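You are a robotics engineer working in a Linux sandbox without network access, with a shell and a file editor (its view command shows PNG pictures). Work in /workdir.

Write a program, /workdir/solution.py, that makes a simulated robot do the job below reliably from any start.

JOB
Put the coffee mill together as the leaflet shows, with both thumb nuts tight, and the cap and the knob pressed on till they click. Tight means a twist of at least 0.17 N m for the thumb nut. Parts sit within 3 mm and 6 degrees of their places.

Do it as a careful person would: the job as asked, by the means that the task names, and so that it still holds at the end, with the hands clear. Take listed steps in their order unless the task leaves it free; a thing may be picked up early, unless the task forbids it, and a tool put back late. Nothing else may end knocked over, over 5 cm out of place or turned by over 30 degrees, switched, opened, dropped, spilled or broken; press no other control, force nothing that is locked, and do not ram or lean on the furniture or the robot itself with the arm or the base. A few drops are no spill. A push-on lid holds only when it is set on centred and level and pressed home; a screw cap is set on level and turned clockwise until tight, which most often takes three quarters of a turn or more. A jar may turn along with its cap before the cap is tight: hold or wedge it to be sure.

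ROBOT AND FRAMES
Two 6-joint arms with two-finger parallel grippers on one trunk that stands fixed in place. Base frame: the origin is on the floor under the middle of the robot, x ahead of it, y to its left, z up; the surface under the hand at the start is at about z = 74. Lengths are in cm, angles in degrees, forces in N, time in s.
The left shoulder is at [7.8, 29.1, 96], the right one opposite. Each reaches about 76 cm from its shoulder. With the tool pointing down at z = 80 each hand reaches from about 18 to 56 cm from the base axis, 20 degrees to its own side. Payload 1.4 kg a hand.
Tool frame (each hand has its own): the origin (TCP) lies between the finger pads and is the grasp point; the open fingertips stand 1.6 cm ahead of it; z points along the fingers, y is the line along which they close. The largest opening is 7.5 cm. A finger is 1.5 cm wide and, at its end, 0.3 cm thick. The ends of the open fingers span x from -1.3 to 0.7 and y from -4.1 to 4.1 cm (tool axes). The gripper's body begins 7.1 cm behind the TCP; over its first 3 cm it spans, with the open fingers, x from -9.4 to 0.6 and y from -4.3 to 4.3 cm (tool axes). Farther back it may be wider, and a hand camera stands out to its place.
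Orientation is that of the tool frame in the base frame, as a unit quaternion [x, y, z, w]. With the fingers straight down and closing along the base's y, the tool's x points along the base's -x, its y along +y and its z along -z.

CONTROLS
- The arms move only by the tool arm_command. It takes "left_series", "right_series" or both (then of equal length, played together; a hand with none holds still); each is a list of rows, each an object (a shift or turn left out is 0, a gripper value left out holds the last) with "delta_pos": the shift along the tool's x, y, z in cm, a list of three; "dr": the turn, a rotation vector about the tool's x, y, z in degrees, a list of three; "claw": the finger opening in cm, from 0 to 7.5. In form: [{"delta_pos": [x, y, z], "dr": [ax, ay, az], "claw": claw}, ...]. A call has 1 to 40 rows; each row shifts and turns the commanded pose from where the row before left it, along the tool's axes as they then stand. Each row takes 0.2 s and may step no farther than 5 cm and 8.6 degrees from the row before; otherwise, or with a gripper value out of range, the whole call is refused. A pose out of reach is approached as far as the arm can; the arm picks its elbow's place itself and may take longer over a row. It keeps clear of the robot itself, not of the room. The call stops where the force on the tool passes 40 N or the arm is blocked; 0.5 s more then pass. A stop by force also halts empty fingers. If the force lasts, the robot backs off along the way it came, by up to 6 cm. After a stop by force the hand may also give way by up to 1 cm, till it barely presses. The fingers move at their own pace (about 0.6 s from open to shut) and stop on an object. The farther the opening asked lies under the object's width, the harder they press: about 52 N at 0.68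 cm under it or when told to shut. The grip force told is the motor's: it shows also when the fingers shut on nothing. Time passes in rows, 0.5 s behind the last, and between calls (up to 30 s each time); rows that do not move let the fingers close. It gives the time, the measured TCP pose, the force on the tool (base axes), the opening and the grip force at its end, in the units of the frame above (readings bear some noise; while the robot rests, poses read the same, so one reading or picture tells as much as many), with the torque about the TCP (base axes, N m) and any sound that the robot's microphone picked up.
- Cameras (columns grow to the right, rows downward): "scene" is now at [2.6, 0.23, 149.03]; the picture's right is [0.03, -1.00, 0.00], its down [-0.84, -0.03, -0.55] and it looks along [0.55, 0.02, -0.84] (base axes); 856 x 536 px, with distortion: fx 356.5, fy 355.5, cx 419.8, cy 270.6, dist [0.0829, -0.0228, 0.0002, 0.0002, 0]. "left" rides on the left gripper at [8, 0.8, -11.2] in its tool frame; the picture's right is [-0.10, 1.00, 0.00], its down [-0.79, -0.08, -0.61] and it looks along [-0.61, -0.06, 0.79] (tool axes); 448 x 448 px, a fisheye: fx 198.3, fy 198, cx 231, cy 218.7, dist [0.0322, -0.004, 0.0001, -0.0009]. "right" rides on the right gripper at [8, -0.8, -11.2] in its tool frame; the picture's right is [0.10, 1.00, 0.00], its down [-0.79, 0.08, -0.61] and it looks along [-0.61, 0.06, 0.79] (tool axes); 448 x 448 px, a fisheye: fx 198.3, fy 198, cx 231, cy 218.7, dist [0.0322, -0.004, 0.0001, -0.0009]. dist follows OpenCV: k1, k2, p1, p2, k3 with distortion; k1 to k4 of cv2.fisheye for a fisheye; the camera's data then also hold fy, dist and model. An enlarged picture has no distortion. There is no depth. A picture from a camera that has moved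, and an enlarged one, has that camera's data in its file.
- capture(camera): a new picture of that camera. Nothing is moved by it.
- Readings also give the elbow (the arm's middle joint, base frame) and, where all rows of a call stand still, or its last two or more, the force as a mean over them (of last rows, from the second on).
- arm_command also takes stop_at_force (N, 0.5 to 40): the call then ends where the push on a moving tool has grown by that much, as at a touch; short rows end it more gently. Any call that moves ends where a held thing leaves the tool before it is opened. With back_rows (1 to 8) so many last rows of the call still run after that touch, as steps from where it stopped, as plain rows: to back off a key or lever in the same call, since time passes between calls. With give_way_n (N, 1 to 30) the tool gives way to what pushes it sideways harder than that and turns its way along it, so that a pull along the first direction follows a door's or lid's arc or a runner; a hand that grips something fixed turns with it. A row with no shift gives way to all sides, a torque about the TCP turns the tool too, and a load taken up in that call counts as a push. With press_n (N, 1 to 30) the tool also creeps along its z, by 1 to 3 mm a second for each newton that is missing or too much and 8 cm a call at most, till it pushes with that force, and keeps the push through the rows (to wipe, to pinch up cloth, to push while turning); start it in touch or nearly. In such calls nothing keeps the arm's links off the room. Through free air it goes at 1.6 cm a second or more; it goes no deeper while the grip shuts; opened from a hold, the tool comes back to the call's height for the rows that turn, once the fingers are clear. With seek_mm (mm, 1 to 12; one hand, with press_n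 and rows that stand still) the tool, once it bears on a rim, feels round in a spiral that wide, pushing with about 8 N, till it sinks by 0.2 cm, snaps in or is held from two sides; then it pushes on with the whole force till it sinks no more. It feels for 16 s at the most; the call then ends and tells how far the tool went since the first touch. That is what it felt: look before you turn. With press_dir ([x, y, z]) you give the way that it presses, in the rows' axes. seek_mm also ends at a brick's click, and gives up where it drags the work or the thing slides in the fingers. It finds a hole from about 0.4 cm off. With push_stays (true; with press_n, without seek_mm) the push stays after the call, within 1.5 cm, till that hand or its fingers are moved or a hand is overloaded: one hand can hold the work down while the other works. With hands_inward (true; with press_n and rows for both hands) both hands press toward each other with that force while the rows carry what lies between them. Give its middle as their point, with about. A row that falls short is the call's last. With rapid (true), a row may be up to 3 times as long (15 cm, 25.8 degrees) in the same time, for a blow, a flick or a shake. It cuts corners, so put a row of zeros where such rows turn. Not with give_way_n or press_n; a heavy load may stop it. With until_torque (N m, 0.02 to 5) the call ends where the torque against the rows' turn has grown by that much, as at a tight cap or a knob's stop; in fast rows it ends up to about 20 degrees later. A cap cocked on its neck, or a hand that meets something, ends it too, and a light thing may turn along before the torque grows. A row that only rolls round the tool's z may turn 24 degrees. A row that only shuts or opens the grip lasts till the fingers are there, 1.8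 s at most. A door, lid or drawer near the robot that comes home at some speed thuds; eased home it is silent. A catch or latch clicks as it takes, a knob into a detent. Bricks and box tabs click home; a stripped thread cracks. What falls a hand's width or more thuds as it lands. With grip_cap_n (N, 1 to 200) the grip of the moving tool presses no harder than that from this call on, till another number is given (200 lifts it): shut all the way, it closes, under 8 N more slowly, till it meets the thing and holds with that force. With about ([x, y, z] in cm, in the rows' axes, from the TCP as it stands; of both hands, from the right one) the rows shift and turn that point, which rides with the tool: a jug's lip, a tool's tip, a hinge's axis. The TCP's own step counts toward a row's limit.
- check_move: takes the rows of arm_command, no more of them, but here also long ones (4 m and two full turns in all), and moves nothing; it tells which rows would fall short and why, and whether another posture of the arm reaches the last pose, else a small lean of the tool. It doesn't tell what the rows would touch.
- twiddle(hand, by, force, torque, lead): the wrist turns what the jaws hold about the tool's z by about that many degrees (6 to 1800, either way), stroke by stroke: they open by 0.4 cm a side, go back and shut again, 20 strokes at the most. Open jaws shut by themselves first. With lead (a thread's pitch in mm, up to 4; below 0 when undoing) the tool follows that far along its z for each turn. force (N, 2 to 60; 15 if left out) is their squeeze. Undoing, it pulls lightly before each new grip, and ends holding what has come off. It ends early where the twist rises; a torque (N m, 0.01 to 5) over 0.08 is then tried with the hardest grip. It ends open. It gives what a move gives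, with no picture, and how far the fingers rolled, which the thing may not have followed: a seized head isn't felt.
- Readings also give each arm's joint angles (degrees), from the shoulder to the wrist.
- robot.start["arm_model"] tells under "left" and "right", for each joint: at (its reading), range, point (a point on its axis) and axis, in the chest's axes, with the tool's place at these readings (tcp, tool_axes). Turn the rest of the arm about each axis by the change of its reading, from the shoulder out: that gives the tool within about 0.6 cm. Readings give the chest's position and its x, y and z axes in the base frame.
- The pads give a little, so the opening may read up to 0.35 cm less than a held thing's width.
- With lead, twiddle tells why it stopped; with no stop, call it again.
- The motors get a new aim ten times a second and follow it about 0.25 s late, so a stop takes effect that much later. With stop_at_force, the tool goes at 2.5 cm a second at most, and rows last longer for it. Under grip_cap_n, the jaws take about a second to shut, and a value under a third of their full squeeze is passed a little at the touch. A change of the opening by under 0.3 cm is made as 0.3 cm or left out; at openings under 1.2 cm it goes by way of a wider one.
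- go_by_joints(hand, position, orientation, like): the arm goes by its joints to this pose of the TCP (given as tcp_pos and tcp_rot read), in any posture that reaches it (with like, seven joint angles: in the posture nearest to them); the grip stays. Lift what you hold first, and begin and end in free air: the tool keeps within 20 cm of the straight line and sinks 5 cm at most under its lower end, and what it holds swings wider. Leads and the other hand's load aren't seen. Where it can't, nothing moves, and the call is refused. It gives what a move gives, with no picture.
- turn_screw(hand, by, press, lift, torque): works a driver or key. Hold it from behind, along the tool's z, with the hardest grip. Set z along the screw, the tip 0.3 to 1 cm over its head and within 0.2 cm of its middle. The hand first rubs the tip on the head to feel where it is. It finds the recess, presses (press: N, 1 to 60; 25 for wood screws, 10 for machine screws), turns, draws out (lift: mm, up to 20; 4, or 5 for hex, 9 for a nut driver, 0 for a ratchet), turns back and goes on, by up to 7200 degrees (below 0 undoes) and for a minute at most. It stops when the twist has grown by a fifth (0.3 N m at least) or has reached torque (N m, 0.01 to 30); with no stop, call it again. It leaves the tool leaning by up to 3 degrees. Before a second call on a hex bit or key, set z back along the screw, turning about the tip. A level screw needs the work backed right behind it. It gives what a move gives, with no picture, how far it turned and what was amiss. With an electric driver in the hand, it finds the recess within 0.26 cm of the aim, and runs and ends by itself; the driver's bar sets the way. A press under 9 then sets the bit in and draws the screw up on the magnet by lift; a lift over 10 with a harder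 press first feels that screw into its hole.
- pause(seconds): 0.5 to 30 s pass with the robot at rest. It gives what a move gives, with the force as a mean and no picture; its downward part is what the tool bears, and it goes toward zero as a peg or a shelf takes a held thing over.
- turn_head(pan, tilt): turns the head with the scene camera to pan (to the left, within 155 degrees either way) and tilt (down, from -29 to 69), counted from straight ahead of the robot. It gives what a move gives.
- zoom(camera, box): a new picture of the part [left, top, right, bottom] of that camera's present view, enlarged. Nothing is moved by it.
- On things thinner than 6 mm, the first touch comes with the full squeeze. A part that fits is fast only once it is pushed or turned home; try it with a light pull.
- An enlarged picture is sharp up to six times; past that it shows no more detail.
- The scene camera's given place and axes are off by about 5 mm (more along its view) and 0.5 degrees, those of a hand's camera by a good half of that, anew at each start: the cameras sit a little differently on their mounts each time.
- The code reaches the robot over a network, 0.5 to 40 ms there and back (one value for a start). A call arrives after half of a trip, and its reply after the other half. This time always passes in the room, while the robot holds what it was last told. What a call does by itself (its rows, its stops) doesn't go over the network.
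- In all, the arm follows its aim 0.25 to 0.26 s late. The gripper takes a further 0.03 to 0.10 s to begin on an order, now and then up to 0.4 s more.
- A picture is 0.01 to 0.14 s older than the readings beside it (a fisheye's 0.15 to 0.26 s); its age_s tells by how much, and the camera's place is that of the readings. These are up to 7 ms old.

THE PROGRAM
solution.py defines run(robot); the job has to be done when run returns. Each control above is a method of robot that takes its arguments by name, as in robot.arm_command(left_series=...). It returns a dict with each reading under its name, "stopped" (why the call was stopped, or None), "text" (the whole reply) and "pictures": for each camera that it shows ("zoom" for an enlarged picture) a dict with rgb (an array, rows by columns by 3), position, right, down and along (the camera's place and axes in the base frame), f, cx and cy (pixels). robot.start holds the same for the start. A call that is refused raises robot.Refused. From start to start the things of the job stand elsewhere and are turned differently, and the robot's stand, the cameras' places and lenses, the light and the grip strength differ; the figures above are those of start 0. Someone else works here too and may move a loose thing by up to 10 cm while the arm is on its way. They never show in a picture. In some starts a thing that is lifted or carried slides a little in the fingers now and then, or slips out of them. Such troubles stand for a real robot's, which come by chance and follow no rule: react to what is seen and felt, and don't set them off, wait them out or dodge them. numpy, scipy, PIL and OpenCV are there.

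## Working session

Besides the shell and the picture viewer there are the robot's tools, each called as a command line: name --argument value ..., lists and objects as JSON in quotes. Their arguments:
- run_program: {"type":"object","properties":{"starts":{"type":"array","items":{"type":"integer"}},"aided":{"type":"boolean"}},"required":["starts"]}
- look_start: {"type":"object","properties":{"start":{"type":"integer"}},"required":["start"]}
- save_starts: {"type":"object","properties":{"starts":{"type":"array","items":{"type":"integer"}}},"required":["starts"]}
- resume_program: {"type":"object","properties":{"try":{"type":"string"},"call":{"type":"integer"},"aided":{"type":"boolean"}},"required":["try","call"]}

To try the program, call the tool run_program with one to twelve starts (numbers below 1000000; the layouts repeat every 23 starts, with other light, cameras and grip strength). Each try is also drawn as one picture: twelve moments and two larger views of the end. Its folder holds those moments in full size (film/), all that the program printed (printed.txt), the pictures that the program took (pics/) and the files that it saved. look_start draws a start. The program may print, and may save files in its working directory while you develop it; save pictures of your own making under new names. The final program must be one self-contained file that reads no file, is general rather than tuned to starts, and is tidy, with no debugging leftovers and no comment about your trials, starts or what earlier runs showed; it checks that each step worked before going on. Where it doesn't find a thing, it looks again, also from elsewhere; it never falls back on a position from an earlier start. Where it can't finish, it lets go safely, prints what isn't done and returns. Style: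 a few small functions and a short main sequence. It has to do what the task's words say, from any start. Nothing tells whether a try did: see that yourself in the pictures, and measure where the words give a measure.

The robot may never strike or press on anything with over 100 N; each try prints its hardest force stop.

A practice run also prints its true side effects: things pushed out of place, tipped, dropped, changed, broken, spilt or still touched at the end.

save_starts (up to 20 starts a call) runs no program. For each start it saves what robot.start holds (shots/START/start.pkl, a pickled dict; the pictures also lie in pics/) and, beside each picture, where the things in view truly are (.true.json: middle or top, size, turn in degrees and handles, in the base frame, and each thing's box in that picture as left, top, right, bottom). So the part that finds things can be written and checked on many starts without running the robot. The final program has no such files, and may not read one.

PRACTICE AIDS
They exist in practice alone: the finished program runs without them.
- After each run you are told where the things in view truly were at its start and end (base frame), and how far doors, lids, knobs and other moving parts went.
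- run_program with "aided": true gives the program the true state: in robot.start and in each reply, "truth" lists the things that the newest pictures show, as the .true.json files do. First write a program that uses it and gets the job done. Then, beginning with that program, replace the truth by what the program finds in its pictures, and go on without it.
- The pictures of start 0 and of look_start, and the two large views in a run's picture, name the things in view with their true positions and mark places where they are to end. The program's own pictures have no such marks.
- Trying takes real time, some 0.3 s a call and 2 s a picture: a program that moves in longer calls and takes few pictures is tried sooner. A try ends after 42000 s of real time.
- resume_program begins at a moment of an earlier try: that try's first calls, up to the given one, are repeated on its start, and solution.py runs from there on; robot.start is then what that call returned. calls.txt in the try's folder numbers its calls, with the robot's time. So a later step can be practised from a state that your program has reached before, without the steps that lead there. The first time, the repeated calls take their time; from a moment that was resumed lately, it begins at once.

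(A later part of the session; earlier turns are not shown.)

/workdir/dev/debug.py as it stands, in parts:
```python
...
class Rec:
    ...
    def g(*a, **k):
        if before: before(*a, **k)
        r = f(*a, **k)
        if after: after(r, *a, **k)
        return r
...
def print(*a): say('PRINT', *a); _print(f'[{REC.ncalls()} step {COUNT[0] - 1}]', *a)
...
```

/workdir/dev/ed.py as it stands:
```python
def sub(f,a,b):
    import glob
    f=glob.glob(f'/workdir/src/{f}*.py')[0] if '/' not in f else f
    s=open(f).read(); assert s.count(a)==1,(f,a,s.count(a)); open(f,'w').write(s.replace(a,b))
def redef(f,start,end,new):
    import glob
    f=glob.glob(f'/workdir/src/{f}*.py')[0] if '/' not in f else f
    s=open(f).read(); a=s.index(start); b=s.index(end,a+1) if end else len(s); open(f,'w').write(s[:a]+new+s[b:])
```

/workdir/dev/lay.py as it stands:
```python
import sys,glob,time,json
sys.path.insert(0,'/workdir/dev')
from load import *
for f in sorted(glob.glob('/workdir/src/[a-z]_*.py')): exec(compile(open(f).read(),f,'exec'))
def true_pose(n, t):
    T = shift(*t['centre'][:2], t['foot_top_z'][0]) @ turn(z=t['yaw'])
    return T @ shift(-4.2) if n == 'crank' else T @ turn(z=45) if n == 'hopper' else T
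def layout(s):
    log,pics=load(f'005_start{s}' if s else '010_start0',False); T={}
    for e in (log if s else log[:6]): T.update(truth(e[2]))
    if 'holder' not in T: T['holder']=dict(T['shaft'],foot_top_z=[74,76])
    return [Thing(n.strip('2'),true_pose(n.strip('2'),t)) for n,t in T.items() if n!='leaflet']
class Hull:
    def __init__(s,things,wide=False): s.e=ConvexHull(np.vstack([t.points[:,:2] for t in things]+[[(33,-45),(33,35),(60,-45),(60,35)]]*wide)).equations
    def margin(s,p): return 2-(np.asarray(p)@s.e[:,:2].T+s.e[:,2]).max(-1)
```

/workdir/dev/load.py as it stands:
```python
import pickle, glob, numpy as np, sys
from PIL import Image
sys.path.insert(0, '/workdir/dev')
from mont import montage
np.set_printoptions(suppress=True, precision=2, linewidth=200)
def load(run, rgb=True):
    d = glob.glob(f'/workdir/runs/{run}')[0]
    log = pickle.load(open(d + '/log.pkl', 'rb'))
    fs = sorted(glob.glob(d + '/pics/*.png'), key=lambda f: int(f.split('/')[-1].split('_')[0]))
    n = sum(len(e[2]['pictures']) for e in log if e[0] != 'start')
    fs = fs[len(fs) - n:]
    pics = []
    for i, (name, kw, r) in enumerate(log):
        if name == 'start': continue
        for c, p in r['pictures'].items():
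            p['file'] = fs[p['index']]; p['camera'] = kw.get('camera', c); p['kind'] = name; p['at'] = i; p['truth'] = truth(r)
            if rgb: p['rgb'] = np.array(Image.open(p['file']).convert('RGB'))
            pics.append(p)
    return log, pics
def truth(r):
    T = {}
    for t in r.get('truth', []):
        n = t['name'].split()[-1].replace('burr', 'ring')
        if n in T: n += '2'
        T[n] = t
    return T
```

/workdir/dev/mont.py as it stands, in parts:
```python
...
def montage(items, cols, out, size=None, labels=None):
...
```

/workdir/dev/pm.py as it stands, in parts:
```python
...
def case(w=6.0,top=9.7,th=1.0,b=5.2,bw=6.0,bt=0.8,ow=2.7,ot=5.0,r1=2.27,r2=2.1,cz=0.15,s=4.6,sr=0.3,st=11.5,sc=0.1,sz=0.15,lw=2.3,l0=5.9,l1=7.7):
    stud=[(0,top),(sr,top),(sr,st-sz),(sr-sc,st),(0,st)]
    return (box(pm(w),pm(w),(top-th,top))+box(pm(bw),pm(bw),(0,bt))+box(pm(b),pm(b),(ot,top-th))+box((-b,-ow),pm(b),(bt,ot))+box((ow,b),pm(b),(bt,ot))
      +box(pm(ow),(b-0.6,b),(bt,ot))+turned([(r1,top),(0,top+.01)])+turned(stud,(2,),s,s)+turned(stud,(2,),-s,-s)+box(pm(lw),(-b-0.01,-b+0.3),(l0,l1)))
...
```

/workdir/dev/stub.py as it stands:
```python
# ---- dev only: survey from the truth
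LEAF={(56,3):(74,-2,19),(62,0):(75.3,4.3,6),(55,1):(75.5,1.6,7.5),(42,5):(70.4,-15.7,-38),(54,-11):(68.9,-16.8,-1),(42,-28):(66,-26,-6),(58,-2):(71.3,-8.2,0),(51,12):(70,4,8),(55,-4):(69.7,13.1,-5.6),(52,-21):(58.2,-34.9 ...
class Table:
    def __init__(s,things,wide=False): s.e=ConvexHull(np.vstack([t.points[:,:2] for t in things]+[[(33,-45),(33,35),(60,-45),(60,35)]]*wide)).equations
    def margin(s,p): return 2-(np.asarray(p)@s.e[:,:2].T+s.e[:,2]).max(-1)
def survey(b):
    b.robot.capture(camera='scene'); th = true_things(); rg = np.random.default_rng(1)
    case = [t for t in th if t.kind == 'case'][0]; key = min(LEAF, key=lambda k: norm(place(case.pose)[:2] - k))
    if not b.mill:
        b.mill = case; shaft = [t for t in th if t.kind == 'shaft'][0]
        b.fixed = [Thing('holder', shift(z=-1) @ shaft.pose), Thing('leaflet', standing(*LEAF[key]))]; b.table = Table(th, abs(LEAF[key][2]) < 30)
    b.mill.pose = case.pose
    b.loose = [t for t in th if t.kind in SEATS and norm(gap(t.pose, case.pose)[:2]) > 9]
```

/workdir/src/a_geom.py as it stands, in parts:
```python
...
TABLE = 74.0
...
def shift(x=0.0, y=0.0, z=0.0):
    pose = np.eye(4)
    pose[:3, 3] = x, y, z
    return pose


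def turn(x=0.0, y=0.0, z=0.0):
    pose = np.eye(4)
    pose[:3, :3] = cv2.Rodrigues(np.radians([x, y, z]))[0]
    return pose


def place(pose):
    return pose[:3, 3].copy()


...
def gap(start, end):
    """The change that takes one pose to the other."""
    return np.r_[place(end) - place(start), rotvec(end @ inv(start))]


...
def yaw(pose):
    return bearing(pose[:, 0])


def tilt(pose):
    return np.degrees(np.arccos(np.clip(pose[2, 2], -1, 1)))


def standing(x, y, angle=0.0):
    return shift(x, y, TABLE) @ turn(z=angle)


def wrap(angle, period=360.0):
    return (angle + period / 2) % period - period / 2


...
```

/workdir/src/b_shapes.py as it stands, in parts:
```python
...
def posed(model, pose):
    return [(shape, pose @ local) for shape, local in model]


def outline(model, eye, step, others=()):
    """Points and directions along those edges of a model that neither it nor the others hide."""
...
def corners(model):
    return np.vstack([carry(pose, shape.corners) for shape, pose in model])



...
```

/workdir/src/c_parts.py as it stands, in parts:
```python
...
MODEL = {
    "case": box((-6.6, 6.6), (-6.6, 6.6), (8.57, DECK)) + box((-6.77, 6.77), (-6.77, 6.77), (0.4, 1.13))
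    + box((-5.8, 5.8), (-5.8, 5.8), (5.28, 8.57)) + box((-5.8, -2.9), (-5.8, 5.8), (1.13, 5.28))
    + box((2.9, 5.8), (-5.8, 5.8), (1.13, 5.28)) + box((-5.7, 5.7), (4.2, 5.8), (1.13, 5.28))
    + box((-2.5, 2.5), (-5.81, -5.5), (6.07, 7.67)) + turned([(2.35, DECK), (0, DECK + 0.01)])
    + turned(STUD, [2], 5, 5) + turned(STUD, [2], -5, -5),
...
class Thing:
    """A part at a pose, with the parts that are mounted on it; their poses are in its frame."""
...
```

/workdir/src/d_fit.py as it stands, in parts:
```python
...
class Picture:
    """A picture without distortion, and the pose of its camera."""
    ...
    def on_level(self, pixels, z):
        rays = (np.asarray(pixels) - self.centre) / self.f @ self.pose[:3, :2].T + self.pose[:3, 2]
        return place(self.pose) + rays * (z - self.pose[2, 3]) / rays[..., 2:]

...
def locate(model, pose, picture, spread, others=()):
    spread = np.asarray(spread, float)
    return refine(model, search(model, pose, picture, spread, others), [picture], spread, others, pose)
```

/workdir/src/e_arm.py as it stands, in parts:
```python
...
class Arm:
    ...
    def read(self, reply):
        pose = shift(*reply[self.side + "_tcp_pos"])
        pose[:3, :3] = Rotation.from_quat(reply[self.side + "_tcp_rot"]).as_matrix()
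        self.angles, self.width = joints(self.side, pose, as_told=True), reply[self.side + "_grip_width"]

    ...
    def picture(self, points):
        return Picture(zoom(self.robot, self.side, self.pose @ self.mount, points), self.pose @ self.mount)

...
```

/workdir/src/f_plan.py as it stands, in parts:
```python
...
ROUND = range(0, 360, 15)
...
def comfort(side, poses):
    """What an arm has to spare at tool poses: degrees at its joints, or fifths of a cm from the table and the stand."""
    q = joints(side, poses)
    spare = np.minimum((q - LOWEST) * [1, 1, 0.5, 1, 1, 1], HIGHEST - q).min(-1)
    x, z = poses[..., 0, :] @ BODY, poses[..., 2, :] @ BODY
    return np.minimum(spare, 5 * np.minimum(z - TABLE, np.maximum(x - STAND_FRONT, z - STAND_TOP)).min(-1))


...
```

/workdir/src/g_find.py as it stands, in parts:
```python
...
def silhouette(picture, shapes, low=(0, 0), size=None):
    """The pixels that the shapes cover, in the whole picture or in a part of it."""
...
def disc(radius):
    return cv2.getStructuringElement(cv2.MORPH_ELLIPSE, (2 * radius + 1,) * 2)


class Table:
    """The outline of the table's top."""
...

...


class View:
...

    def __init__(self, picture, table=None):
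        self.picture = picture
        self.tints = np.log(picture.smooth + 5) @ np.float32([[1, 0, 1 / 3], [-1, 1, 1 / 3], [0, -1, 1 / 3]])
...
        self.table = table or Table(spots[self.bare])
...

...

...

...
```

View /workdir/tmp/m.png

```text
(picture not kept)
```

```bash
cd /workdir
cd dev && python - <<'E'
from ed import *
redef('g_','class View',None,'''TINTS = {"case": (0.5, 0.26, -0.7), "lid": (0.55, 0.32, -0.8), "drawer": (0.3, 0.3, -0.7), "holder": (0.23, 0.35, -0.3),
         "knob": (0.23, 0.35, -0.2), "hopper": (0.35, 0.75, -0.8), "nut": (0.35, 0.75, -0.8), "cap": (0.35, 0.75, -0.8),
         "ring": (0, 0, -1.15), "crank": (0, 0, -1.35), "shaft": (0.04, 0, -0.7), "spacer": (0.03, 0.06, -0.3),
         "leaflet": (0, 0, 0.2)}  # against the table, as logarithms: red over green, green over blue, and brightness
TURNS = {"case": range(0, 90, 8), "holder": range(0, 90, 10), "hopper": range(0, 180, 8), "crank": range(0, 360, 8),
         "drawer": range(0, 360, 10), "leaflet": range(-70, 71, 7)}


class View:
    """A picture of the table, with marks for coloured and for grey things: 1 for, -1 against, and 0 where it is hidden."""

    def __init__(self, picture, table=None):
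        self.picture = picture
        self.tints = np.log(picture.smooth + 5) @ np.float32([[1, 0, 1 / 3], [-1, 1, 1 / 3], [0, -1, 1 / 3]])
        spots = picture.on_level(np.moveaxis(np.indices(picture.size[::-1])[::-1], 0, -1), TABLE)[..., :2]
        ahead, warmth = (np.abs(spots - [45, 0]) < [25, 45]).all(-1), self.tints[..., :2].sum(-1)
        plain = (steps(self.tints[..., 2], 0.8) < 0.018) & (steps(warmth, 2) < 0.012)
        coloured = warmth - np.median(warmth[ahead & plain & (warmth < 0.6)]) > 0.42
        regions = cv2.connectedComponents(cv2.morphologyEx(np.uint8(plain & ~coloured), cv2.MORPH_OPEN, disc(5)))[1]
        self.bare = regions == 1 + np.bincount(regions[ahead], minlength=2)[1:].argmax()
        self.table = table or Table(spots[self.bare])
        self.open = np.float32(self.table.margin(spots[::4, ::4]) > -2).repeat(4, 0).repeat(4, 1)
        light = self.tints[..., 2]
        grey = (cv2.morphologyEx(light, cv2.MORPH_CLOSE, np.ones((70, 70))) - light > 0.8) | (steps(light, 0.8) > 0.03)
        self.marks = [2 * np.float32(mask) - 1 for mask in (cv2.morphologyEx(np.uint8(grey), cv2.MORPH_CLOSE, disc(4)) & ~coloured, coloured)]

    def hide(self, shapes):
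        self.open *= 1 - cv2.dilate(silhouette(self.picture, shapes), disc(4))

    def stencil(self, thing):
        """Where a thing's box begins in the picture, the pixels of it that the thing covers, and a band around them."""
        pixels = self.picture.pixels(corners(thing.shapes))
        low, high = np.array([pixels.min(0) - 8, pixels.max(0) + 9], int).clip([[-9], [1]], self.picture.size + [[-1], [9]])
        inside = silhouette(self.picture, thing.shapes, low, high - low)
        return low, inside, cv2.dilate(inside, disc(7)) - cv2.dilate(inside, disc(2))

    def match(self, thing, marks, reach):
        """The best score (up to 1) of a thing's shape on the marks within a reach (pixels), and its pose there."""
        low, inside, band = self.stencil(thing)
        scores = cv2.matchTemplate(cut(marks, low - reach, inside.shape[::-1] + 2 * reach),
                                   np.float32(inside / (inside.sum() + 1) - band / (band.sum() + 1)), cv2.TM_CCORR)
        middle = corners(thing.shapes).mean(0)
        moved = self.picture.on_level(self.picture.pixels(middle) + cv2.minMaxLoc(scores)[3] - reach, middle[2])
        return scores.max() / 2, shift(*moved - middle) @ thing.pose

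    def rate(self, kind, pose, marks):
        """A thing's pose, fitted to the edges, and how well (up to 1) its edges, its shape and its colour agree."""
        fit = locate(MODEL[kind], pose, self.picture, [0.3, 0.3, 0.02, 0.1, 0.1, 4] if kind != "leaflet" else [1, 1, 0.1, 1, 1, 3])
        thing = Thing(kind, fit.pose)
        low, inside, _ = self.stencil(thing)
        wide, size = low - 40, np.add(inside.shape[::-1], 80)
        tints, own, bare = cut(self.tints, wide, size), np.pad(inside, 40) * cut(self.open, wide, size), cut(np.uint8(self.bare), wide, size)
        if not own.any() or not bare.any():
            return 0, thing
        off = np.median(tints[own > 0], axis=0) - np.median(tints[bare > 0], axis=0) - TINTS[kind]
        thing.parts_=(fit.share, self.match(thing, marks, np.array([1, 1]))[0], off)
        return (fit.share + self.match(thing, marks, np.array([1, 1]))[0]) / 2 - np.sum((off * [1.6, 0.8, 0.3])**2), thing

    def candidates(self, kind, rests):
        """Rated poses of a kind of thing, from the patches of marks that look most like it."""
        marks, found = self.marks[TINTS[kind][0] > 0.1] * self.open, []
        for (left, top, width, height, area) in cv2.connectedComponentsWithStats(cv2.dilate(np.uint8(marks > 0), disc(1)))[2][1:]:
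            for rest in rests:
                middle = corners(posed(MODEL[kind], rest)).mean(0)
                spot = self.picture.on_level([left + width / 2, top + height / 2], TABLE + middle[2])[:2]
                things = [Thing(kind, standing(*spot, angle) @ shift(*-middle[:2]) @ rest)
                          for angle in (ROUND if tilt(rest) else TURNS.get(kind, [0]))]
                if area > 0.35 * self.stencil(things[0])[1].sum():
                    reach = np.array([width, height]) // 2
                    found += sorted((self.match(thing, marks, reach) for thing in things), key=first)[-2:]
        return [self.rate(kind, self.match(Thing(kind, pose), marks, np.array([20, 20]))[1], marks)
                for _, pose in sorted(found, key=first)[-6:]]


def first(pair):
    return pair[0]


def cut(image, low, size):
    return cv2.warpAffine(image, np.c_[np.eye(2), -low], tuple(size))


def steps(image, blur):
    """How steeply an image changes at its sharp edges; soft shadows count for little."""
    steep = np.hypot(*np.gradient(cv2.GaussianBlur(image, (0, 0), blur)))
    return cv2.morphologyEx(steep, cv2.MORPH_TOPHAT, disc(int(3 + 2 * blur)))
''')
E
cat > t21.py <<'E'
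from lay import *
import pickle
P=pickle.load(open('/workdir/tmp/mosaics.pkl','rb'))
ims=[]
for n in eval(sys.argv[1]):
    p=Picture(P[n],P[n]['pose']); v=View(p); im=p.rgb.copy(); im[v.open==0]//=3
    for m,c in zip(v.marks,([0,0,120],[0,120,0])):
        m=m*v.open>0; im[m]=im[m]//2+np.uint8(c)
    ims.append(im[:,150:1870])
montage(ims,2,'/workdir/tmp/m.png',(860,420))
E
python t21.py 3,4,5,9,10,11
```

```text
(no output)
```

View /workdir/tmp/m.png

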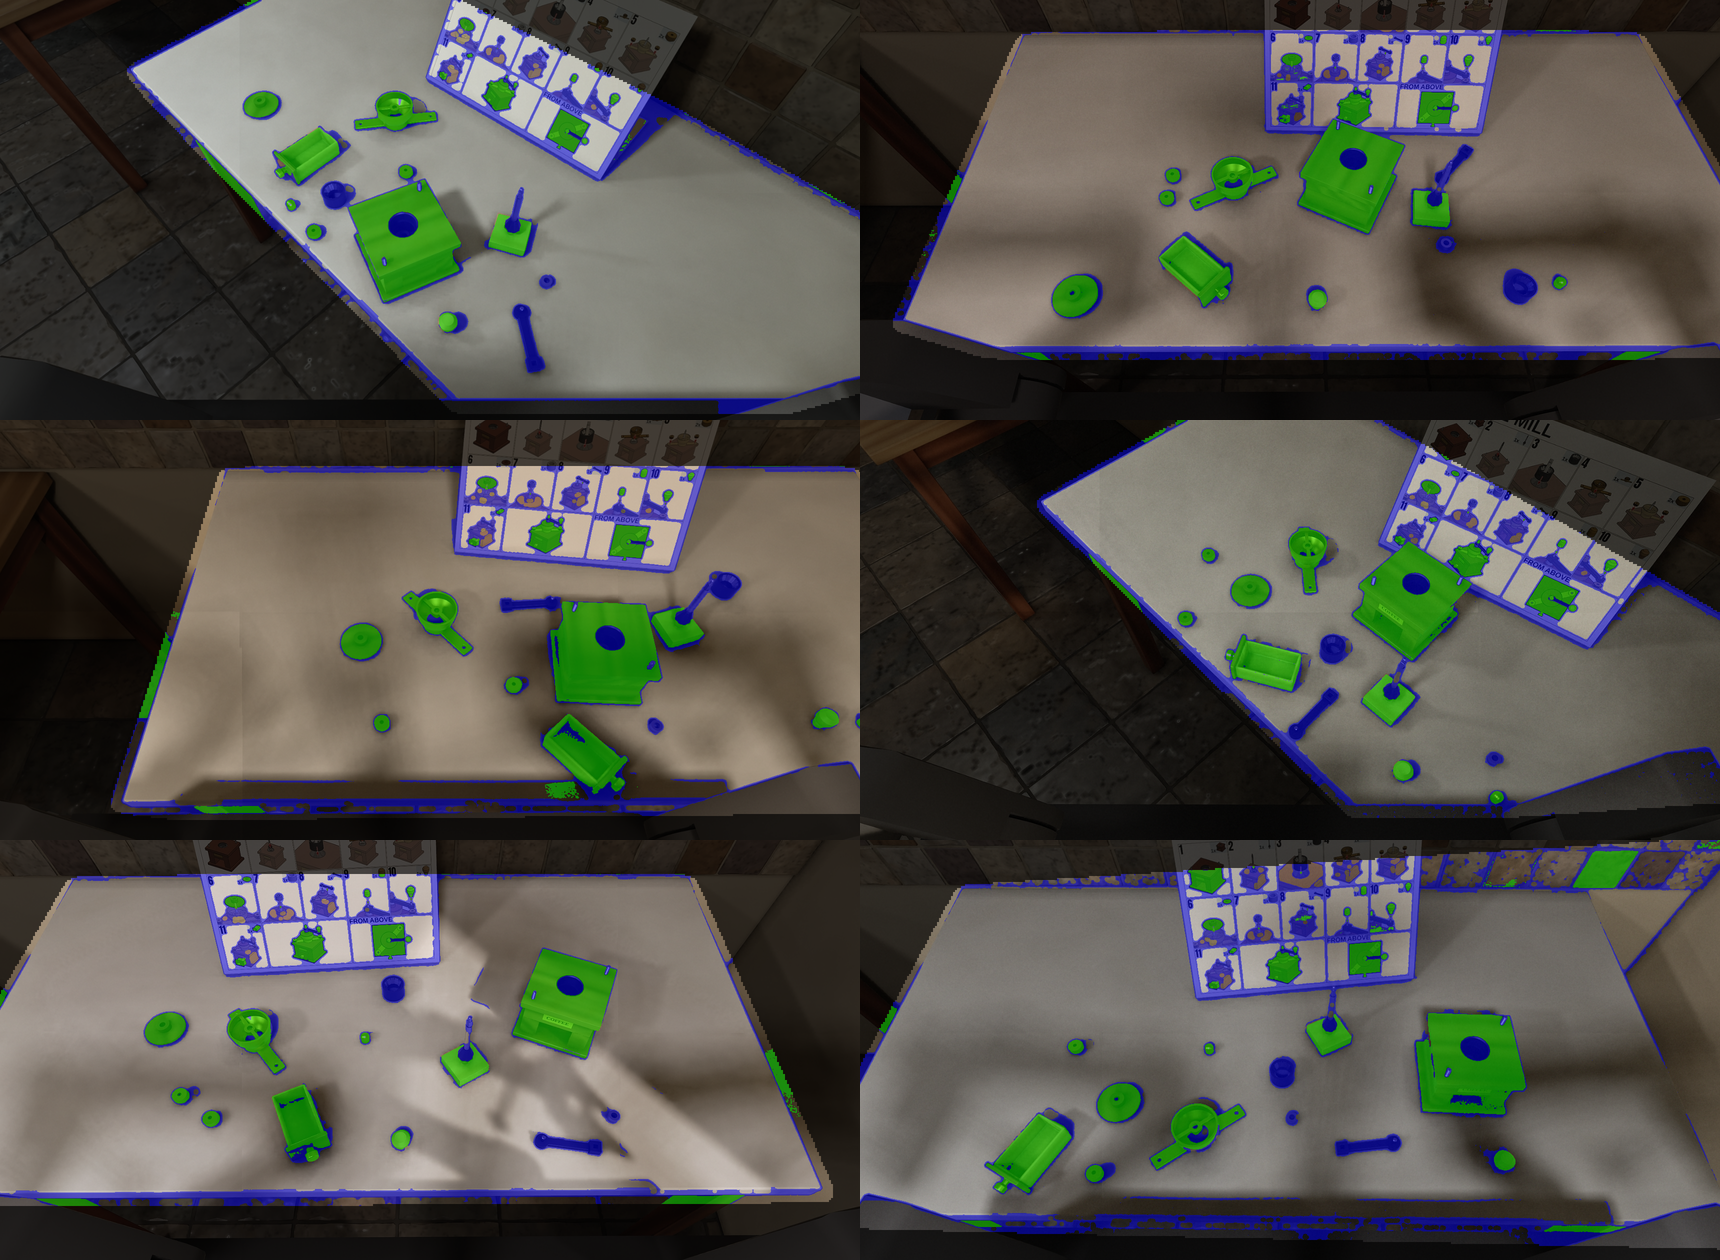

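```bash
cd /workdir/dev && python - <<'E'
from ed import *
sub('g_','''        self.bare = regions == 1 + np.bincount(regions[ahead], minlength=2)[1:].argmax()
''','''        sizes = np.bincount(regions[ahead & (np.abs(warmth) < 0.15)], minlength=2)[1:]
        self.bare = np.isin(regions, 1 + np.flatnonzero(sizes >= 0.15 * sizes.max()))
''')
sub('g_','''        coloured = warmth - np.median(warmth[ahead & plain & (warmth < 0.6)]) > 0.42
''','''        warmth -= np.median(warmth[ahead & plain & (warmth < 0.6)])
        coloured = warmth > 0.42
''')
sub('g_','''        self.marks = [2 * np.float32(mask) - 1 for mask in (cv2.morphologyEx(np.uint8(grey), cv2.MORPH_CLOSE, disc(4)) & ~coloured, coloured)]
''','''        grey = cv2.morphologyEx(np.uint8(grey), cv2.MORPH_CLOSE, disc(4)) & ~coloured
        self.marks = {kind: coloured if tint[0] > 0.1 else grey for kind, tint in TINTS.items()} | {"leaflet": ~self.bare}
''')
sub('g_','self.marks[TINTS[kind][0] > 0.1] * self.open','(2 * np.float32(self.marks[kind]) - 1) * self.open')
sub('g_','cv2.connectedComponentsWithStats(cv2.dilate(np.uint8(marks > 0), disc(1)))','cv2.connectedComponentsWithStats(cv2.morphologyEx(np.uint8(marks > 0), cv2.MORPH_OPEN, disc(30 if kind == "leaflet" else 2)))')
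open('../src/g_find.py','a').write('''

def find(view, kinds, fallen=False):
    """The best-rated things of these kinds in a view; they are then hidden from it."""
    rated = [pair for kind in set(kinds) for pair in view.candidates(kind, [np.eye(4)])]
    found, kinds = [], list(kinds)
    for score, thing in sorted(rated, key=first, reverse=True):
        if score > 0.35 and thing.kind in kinds and all(KDTree(other.points).query(thing.points)[0].mean() > 1.2 for other in found):
            found.append(thing)
            kinds.remove(thing.kind)
            view.hide(thing.shapes)
    view.rated = rated
    return found


''')
E
cat > t22.py <<'E'
from lay import *
import pickle
exec(open('stub.py').read().split('class')[0])
P=pickle.load(open('/workdir/tmp/mosaics.pkl','rb'))
PER=dict(case=90,holder=90,hopper=180,crank=360,drawer=360,leaflet=360)
R={}
for n in eval(sys.argv[1]):
    T=layout(n); case=[t for t in T if t.kind=='case'][0]; T.append(Thing('leaflet',standing(*LEAF[min(LEAF, key=lambda k: norm(place(case.pose)[:2] - k))])))
    t0=time.time(); p=Picture(P[n],P[n]['pose']); v=View(p); out=[]
    def err(th): return min((norm(gap(th.pose,t.pose)[:2]),abs(wrap(yaw(th.pose)-yaw(t.pose),PER.get(t.kind,1e-3)))) for t in T if t.kind==th.kind)
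    for kinds in ['case'],['leaflet'],['holder','drawer','hopper','lid'],['crank','ring','knob','nut','nut','cap','spacer']:
        F=find(v,kinds)
        for f in F:
            if f.kind=='holder': v.hide(posed(MODEL['shaft'],shift(z=1)@f.pose))
            e=err(f)
            if e[0]>2 or e[1]>5: out.append(f'{f.kind} {e[0]:.1f} {e[1]:.0f}')
        if len(F)<len(kinds): out.append('MISSING '+str(set(kinds)-{f.kind for f in F}))
        for k in set(kinds):
            good=[(s,t.parts_) for s,t in v.rated if t.kind==k and err(t)[0]<(2.5 if k!='leaflet' else 5) and err(t)[1]<10 and s]; bad=[s for s,t in v.rated if t.kind==k and not(err(t)[0]<(2.5 if k!='leaflet' else 5) and err(t)[1]<10)]
            R.setdefault(k,[]).append((max(good,key=first,default=(0,(0,0,np.zeros(3)))),max(bad,default=-1)))
    print(n,round(time.time()-t0,1),out)
for k,r in R.items():
    print(k.ljust(7),'good',*[f'{g[0]*100:3.0f}' for g,b in r],' bad',*[f'{max(b,0)*100:3.0f}' for g,b in r],np.median([g[1][2] for g,b in r],0),np.std([g[1][2] for g,b in r],0))
E
python t22.py 'range(1,13)'
```

```text
1 10.4 []
2 7.6 []
3 8.1 []
4 8.2 ['crank 8.2 179']
5 8.9 ['drawer 2.1 179']
6 8.3 []
7 10.9 ['leaflet 3.6 1']
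8 10.0 []
9 8.0 []
10 7.8 ['drawer 1.8 177']
11 10.0 ['leaflet 2.6 1']
12 8.9 ['leaflet 7.1 1']
case    good  81  82  84  82  78  70  86  84  82  88  74  84  bad   0   0   0   0   0   0   0   0   0   0   0   0 [ 0.04  0.04 -0.15] [0.02 0.03 0.15]
leaflet good  54  68  58  66  66  63  68  68  50  72  69   0  bad  32   0   0   0   0   0  39  22  29  40  29  63 [-0.   -0.01  0.13] [0.01 0.01 0.09]
drawer  good  90  86  80  88   0  87  85  90  88   0  85  85  bad  71  69  26  69  72  30  65  68  71  55  73  66 [0.   0.08 0.  ] [0.03 0.04 0.19]
holder  good  84  82  85  82  68  80  85  83  79  82  82  83  bad  64  59  55  59  50  48  56  54  60  46  55  35 [-0.01  0.01 -0.09] [0.02 0.02 0.14]
hopper  good  88  85  81  88  84  83  84  85  81  87  81  84  bad  28  24  24  24  21  32  28  31  23  23  28  19 [ 0.01  0.03 -0.16] [0.03 0.04 0.08]
lid     good  90  91  84  89  93  94  96  89  87  90  91  92  bad  31  36  32  42  36  44  31  32  38  35  32  43 [ 0.02  0.02 -0.14] [0.02 0.02 0.04]
ring    good  89  89  81  77  80  77  86  82  80  88  81  86  bad  25  26  28  24  24  20  29  27  19  22  25  23 [ 0.02 -0.   -0.11] [0.01 0.01 0.07]
nut     good  92  89  87  84  95  88  89  93  92  90  90  91  bad  43  46  45  50  46  43  53  42  48  49  46  41 [ 0.02  0.07 -0.19] [0.02 0.05 0.14]
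spacer  good  90  86  82  50  81  87  79  91  79  76  76  84  bad  50  35  39  40  40  36  47  41  41  42  50  39 [ 0.03  0.04 -0.27] [0.01 0.02 0.11]
knob    good  85  80  88  87  88  79  89  89  91  91  70  80  bad  48  40  35  42  53  51  50  46  47  42  44  51 [ 0.    0.02 -0.07] [0.03 0.03 0.16]
crank   good  85  86  65   0  81  82  85  82  76  84  77  88  bad  72  73  59  55  71  75  73  68  64  66  69  71 [ 0.01 -0.02 -0.13] [0.02 0.02 0.06]
cap     good  90  82  76  89  82  79  81  82  82  83  75  86  bad  58  56  56  56  53  55  56  52  60  55  59  59 [-0.06 -0.06 -0.1 ] [0.03 0.06 0.1 ]
```

```bash
cd /workdir/dev && python - <<'E'
from ed import *
redef('g_','TINTS =','TURNS','''TINTS = {"case": (0.54, 0.3, -0.85), "lid": (0.57, 0.34, -0.95), "drawer": (0.3, 0.38, -0.7), "holder": (0.22, 0.36, -0.4),
         "knob": (0.23, 0.37, -0.3), "hopper": (0.36, 0.78, -0.95), "nut": (0.37, 0.82, -1), "cap": (0.3, 0.7, -0.9),
         "ring": (0.02, 0, -1.25), "crank": (0, 0, -1.45), "shaft": (0.04, 0, -0.8), "spacer": (0.05, 0.1, -0.55),
         "leaflet": (0, 0, 0.3)}  # against the table, as logarithms: red over green, green over blue, and brightness
''')
sub('g_','''        self.picture = picture
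''','''        self.picture, self.hidden = picture, []
''')
sub('g_','''        self.open *= 1 - cv2.dilate(silhouette(self.picture, shapes), disc(4))
''','''        self.open *= 1 - cv2.dilate(silhouette(self.picture, shapes), disc(3))
        self.hidden += shapes
''')
redef('g_','    def rate(','def first','''    def rate(self, thing, marks):
        """Fits a thing to the edges, and tells how well (up to 1) its edges, its shape and its colour agree."""
        spread = [1, 1, 0.1, 1, 1, 3] if thing.kind == "leaflet" else [0.3, 0.3, 0.02, 0.1, 0.1, 5]
        fit = locate(thing.model, self.match(thing, marks, np.array([20, 20]))[1], self.picture, spread, self.hidden)
        thing.pose = fit.pose
        low, inside, _ = self.stencil(thing)
        tints, shown, bare = (cut(image, low - 40, np.add(inside.shape[::-1], 80)) for image in (self.tints, self.open, self.bare))
        own = np.pad(inside, 40) * shown > 0
        if not own.any() or not bare.any():
            return 0
        off = np.median(tints[own], axis=0) - np.median(tints[bare > 0], axis=0) - TINTS[thing.kind]
        shape = self.match(thing, marks, np.array([1, 1]))[0] * (inside.sum() / own.sum())**0.5
        return (fit.share + shape) / 2 - np.sum((off * [1.6, 0.8, 0.25])**2)

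    def candidates(self, kind, rest):
        """Rated things of a kind, at rest in one way, from the patches of marks that look most like that."""
        marks, found = (2 * np.float32(self.marks[kind]) - 1) * self.open, []
        patches = cv2.morphologyEx(np.uint8(marks > 0), cv2.MORPH_OPEN, disc(30 if kind == "leaflet" else 2))
        own = corners(posed(MODEL[kind], rest))
        middle, turns = (own.min(0) + own.max(0)) / 2, ROUND if tilt(rest) else TURNS.get(kind, [0])
        rest = shift(*-middle[:2]) @ rest
        for left, top, width, height, area in cv2.connectedComponentsWithStats(patches)[2][1:]:
            spot = self.picture.on_level([left + width / 2, top + height / 2], TABLE + middle[2])[:2]
            things = [Thing(kind, standing(*spot, angle) @ rest) for angle in turns]
            inside = self.stencil(things[0])[1]
            if area > 0.2 * inside.sum():
                reach = np.maximum([width, height], max(inside.shape)) // 2
                found += sorted((self.match(thing, marks, reach) for thing in things), key=first)[-1:]
        ends = [inv(rest) @ turn(z=angle) @ rest for angle in range(0, max(turns) + 1, 180)]
        things = [Thing(kind, pose @ end) for _, pose in sorted(found, key=first)[-4:] for end in ends]
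        return [(self.rate(thing, marks), thing) for thing in things]


''')
sub('g_','self.bare = np.isin(regions, 1 + np.flatnonzero(sizes >= 0.15 * sizes.max()))','self.bare = np.uint8(np.isin(regions, 1 + np.flatnonzero(sizes >= 0.15 * sizes.max())))')
sub('g_','spots[self.bare]','spots[self.bare > 0]')
sub('g_','~self.bare','1 - self.bare')
sub('g_','view.candidates(kind, [np.eye(4)])','view.candidates(kind, np.eye(4))')
sub('/workdir/dev/t22.py','(s,t.parts_)','(s,)')
sub('/workdir/dev/t22.py',',np.median([g[1][2] for g,b in r],0),np.std([g[1][2] for g,b in r],0))',''')
montage(ims[-6:],2,'/workdir/tmp/m.png',(760,420))''')
sub('/workdir/dev/t22.py','R={}','R={}; ims=[]')
sub('/workdir/dev/t22.py','    print(n,','''    im=p.rgb.copy()
    for u in p.pixels(outline(v.hidden,place(p.pose),.3)[0]): cv2.circle(im,tuple(u.astype(int)),1,(0,255,0),-1)
    ims.append(im[:,250:1770])
    if out: print(n,''')
E
python t22.py '1,2,6,8,9,10,3,4,5,7,11,12'
```

```text
1 12.4 ['leaflet 75.7 43']
10 8.3 ['leaflet 9.7 1', "MISSING {'ring'}"]
7 11.5 ['leaflet 3.6 1']
11 13.2 ['leaflet 2.2 5']
12 8.9 ['leaflet 7.1 1']
case    good  82  83  71  85  82  87  83  83  77  87  75  84  bad   0   0   0   0   0   0   0   0   0  25   0  34
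leaflet good   0  72  74  75  57   0  62  74  72  73  65   0  bad  41   0   0  66   0  43   0   0   0  40  53  71
drawer  good  91  87  88  91  88  82  80  89  82  85  86  85  bad  72  70  67  68  72  53  69  69  65  65  74  66
lid     good  90  91  95  89  88  90  84  90  94  96  91  92  bad  39  36  44  29  38  32  33  43  38  32  33  43
hopper  good  88  85  82  86  82  83  82  88  84  84  82  84  bad  26  22  30  31  23  20  22  26  20  20  23  17
holder  good  84  81  79  83  79  82  86  83  70  85  82  83  bad  64  59  47  52  60  50  57  58  52  55  54  36
spacer  good  91  87  88  92  80  78  83  49  83  80  77  85  bad   0  44  44  42  47  45  42  60  46  49  53  46
cap     good  91  84  81  83  82  83  79  89  83  82  77  87  bad  57  54  52  51  59  53  53  54  49  55  56  57
nut     good  94  89  89  94  94  91  88  85  95  91  91  91  bad  36  39  37  41  42  42  38  44  40  48  42  37
knob    good  85  80  79  89  91  92  87  88  88  89  72  80  bad  50  44  54  52  49  45  39  45  55  54  47  54
crank   good  86  87  83  81  77  86  65  81  81  85  78  88  bad  73  72  76  67  64  66  58  71  71  74  69  71
ring    good  89  90  77  82  81   0  81  77  82  86  81  86  bad  26  24  24  28  21  32  29  25  25  30  41  24
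```

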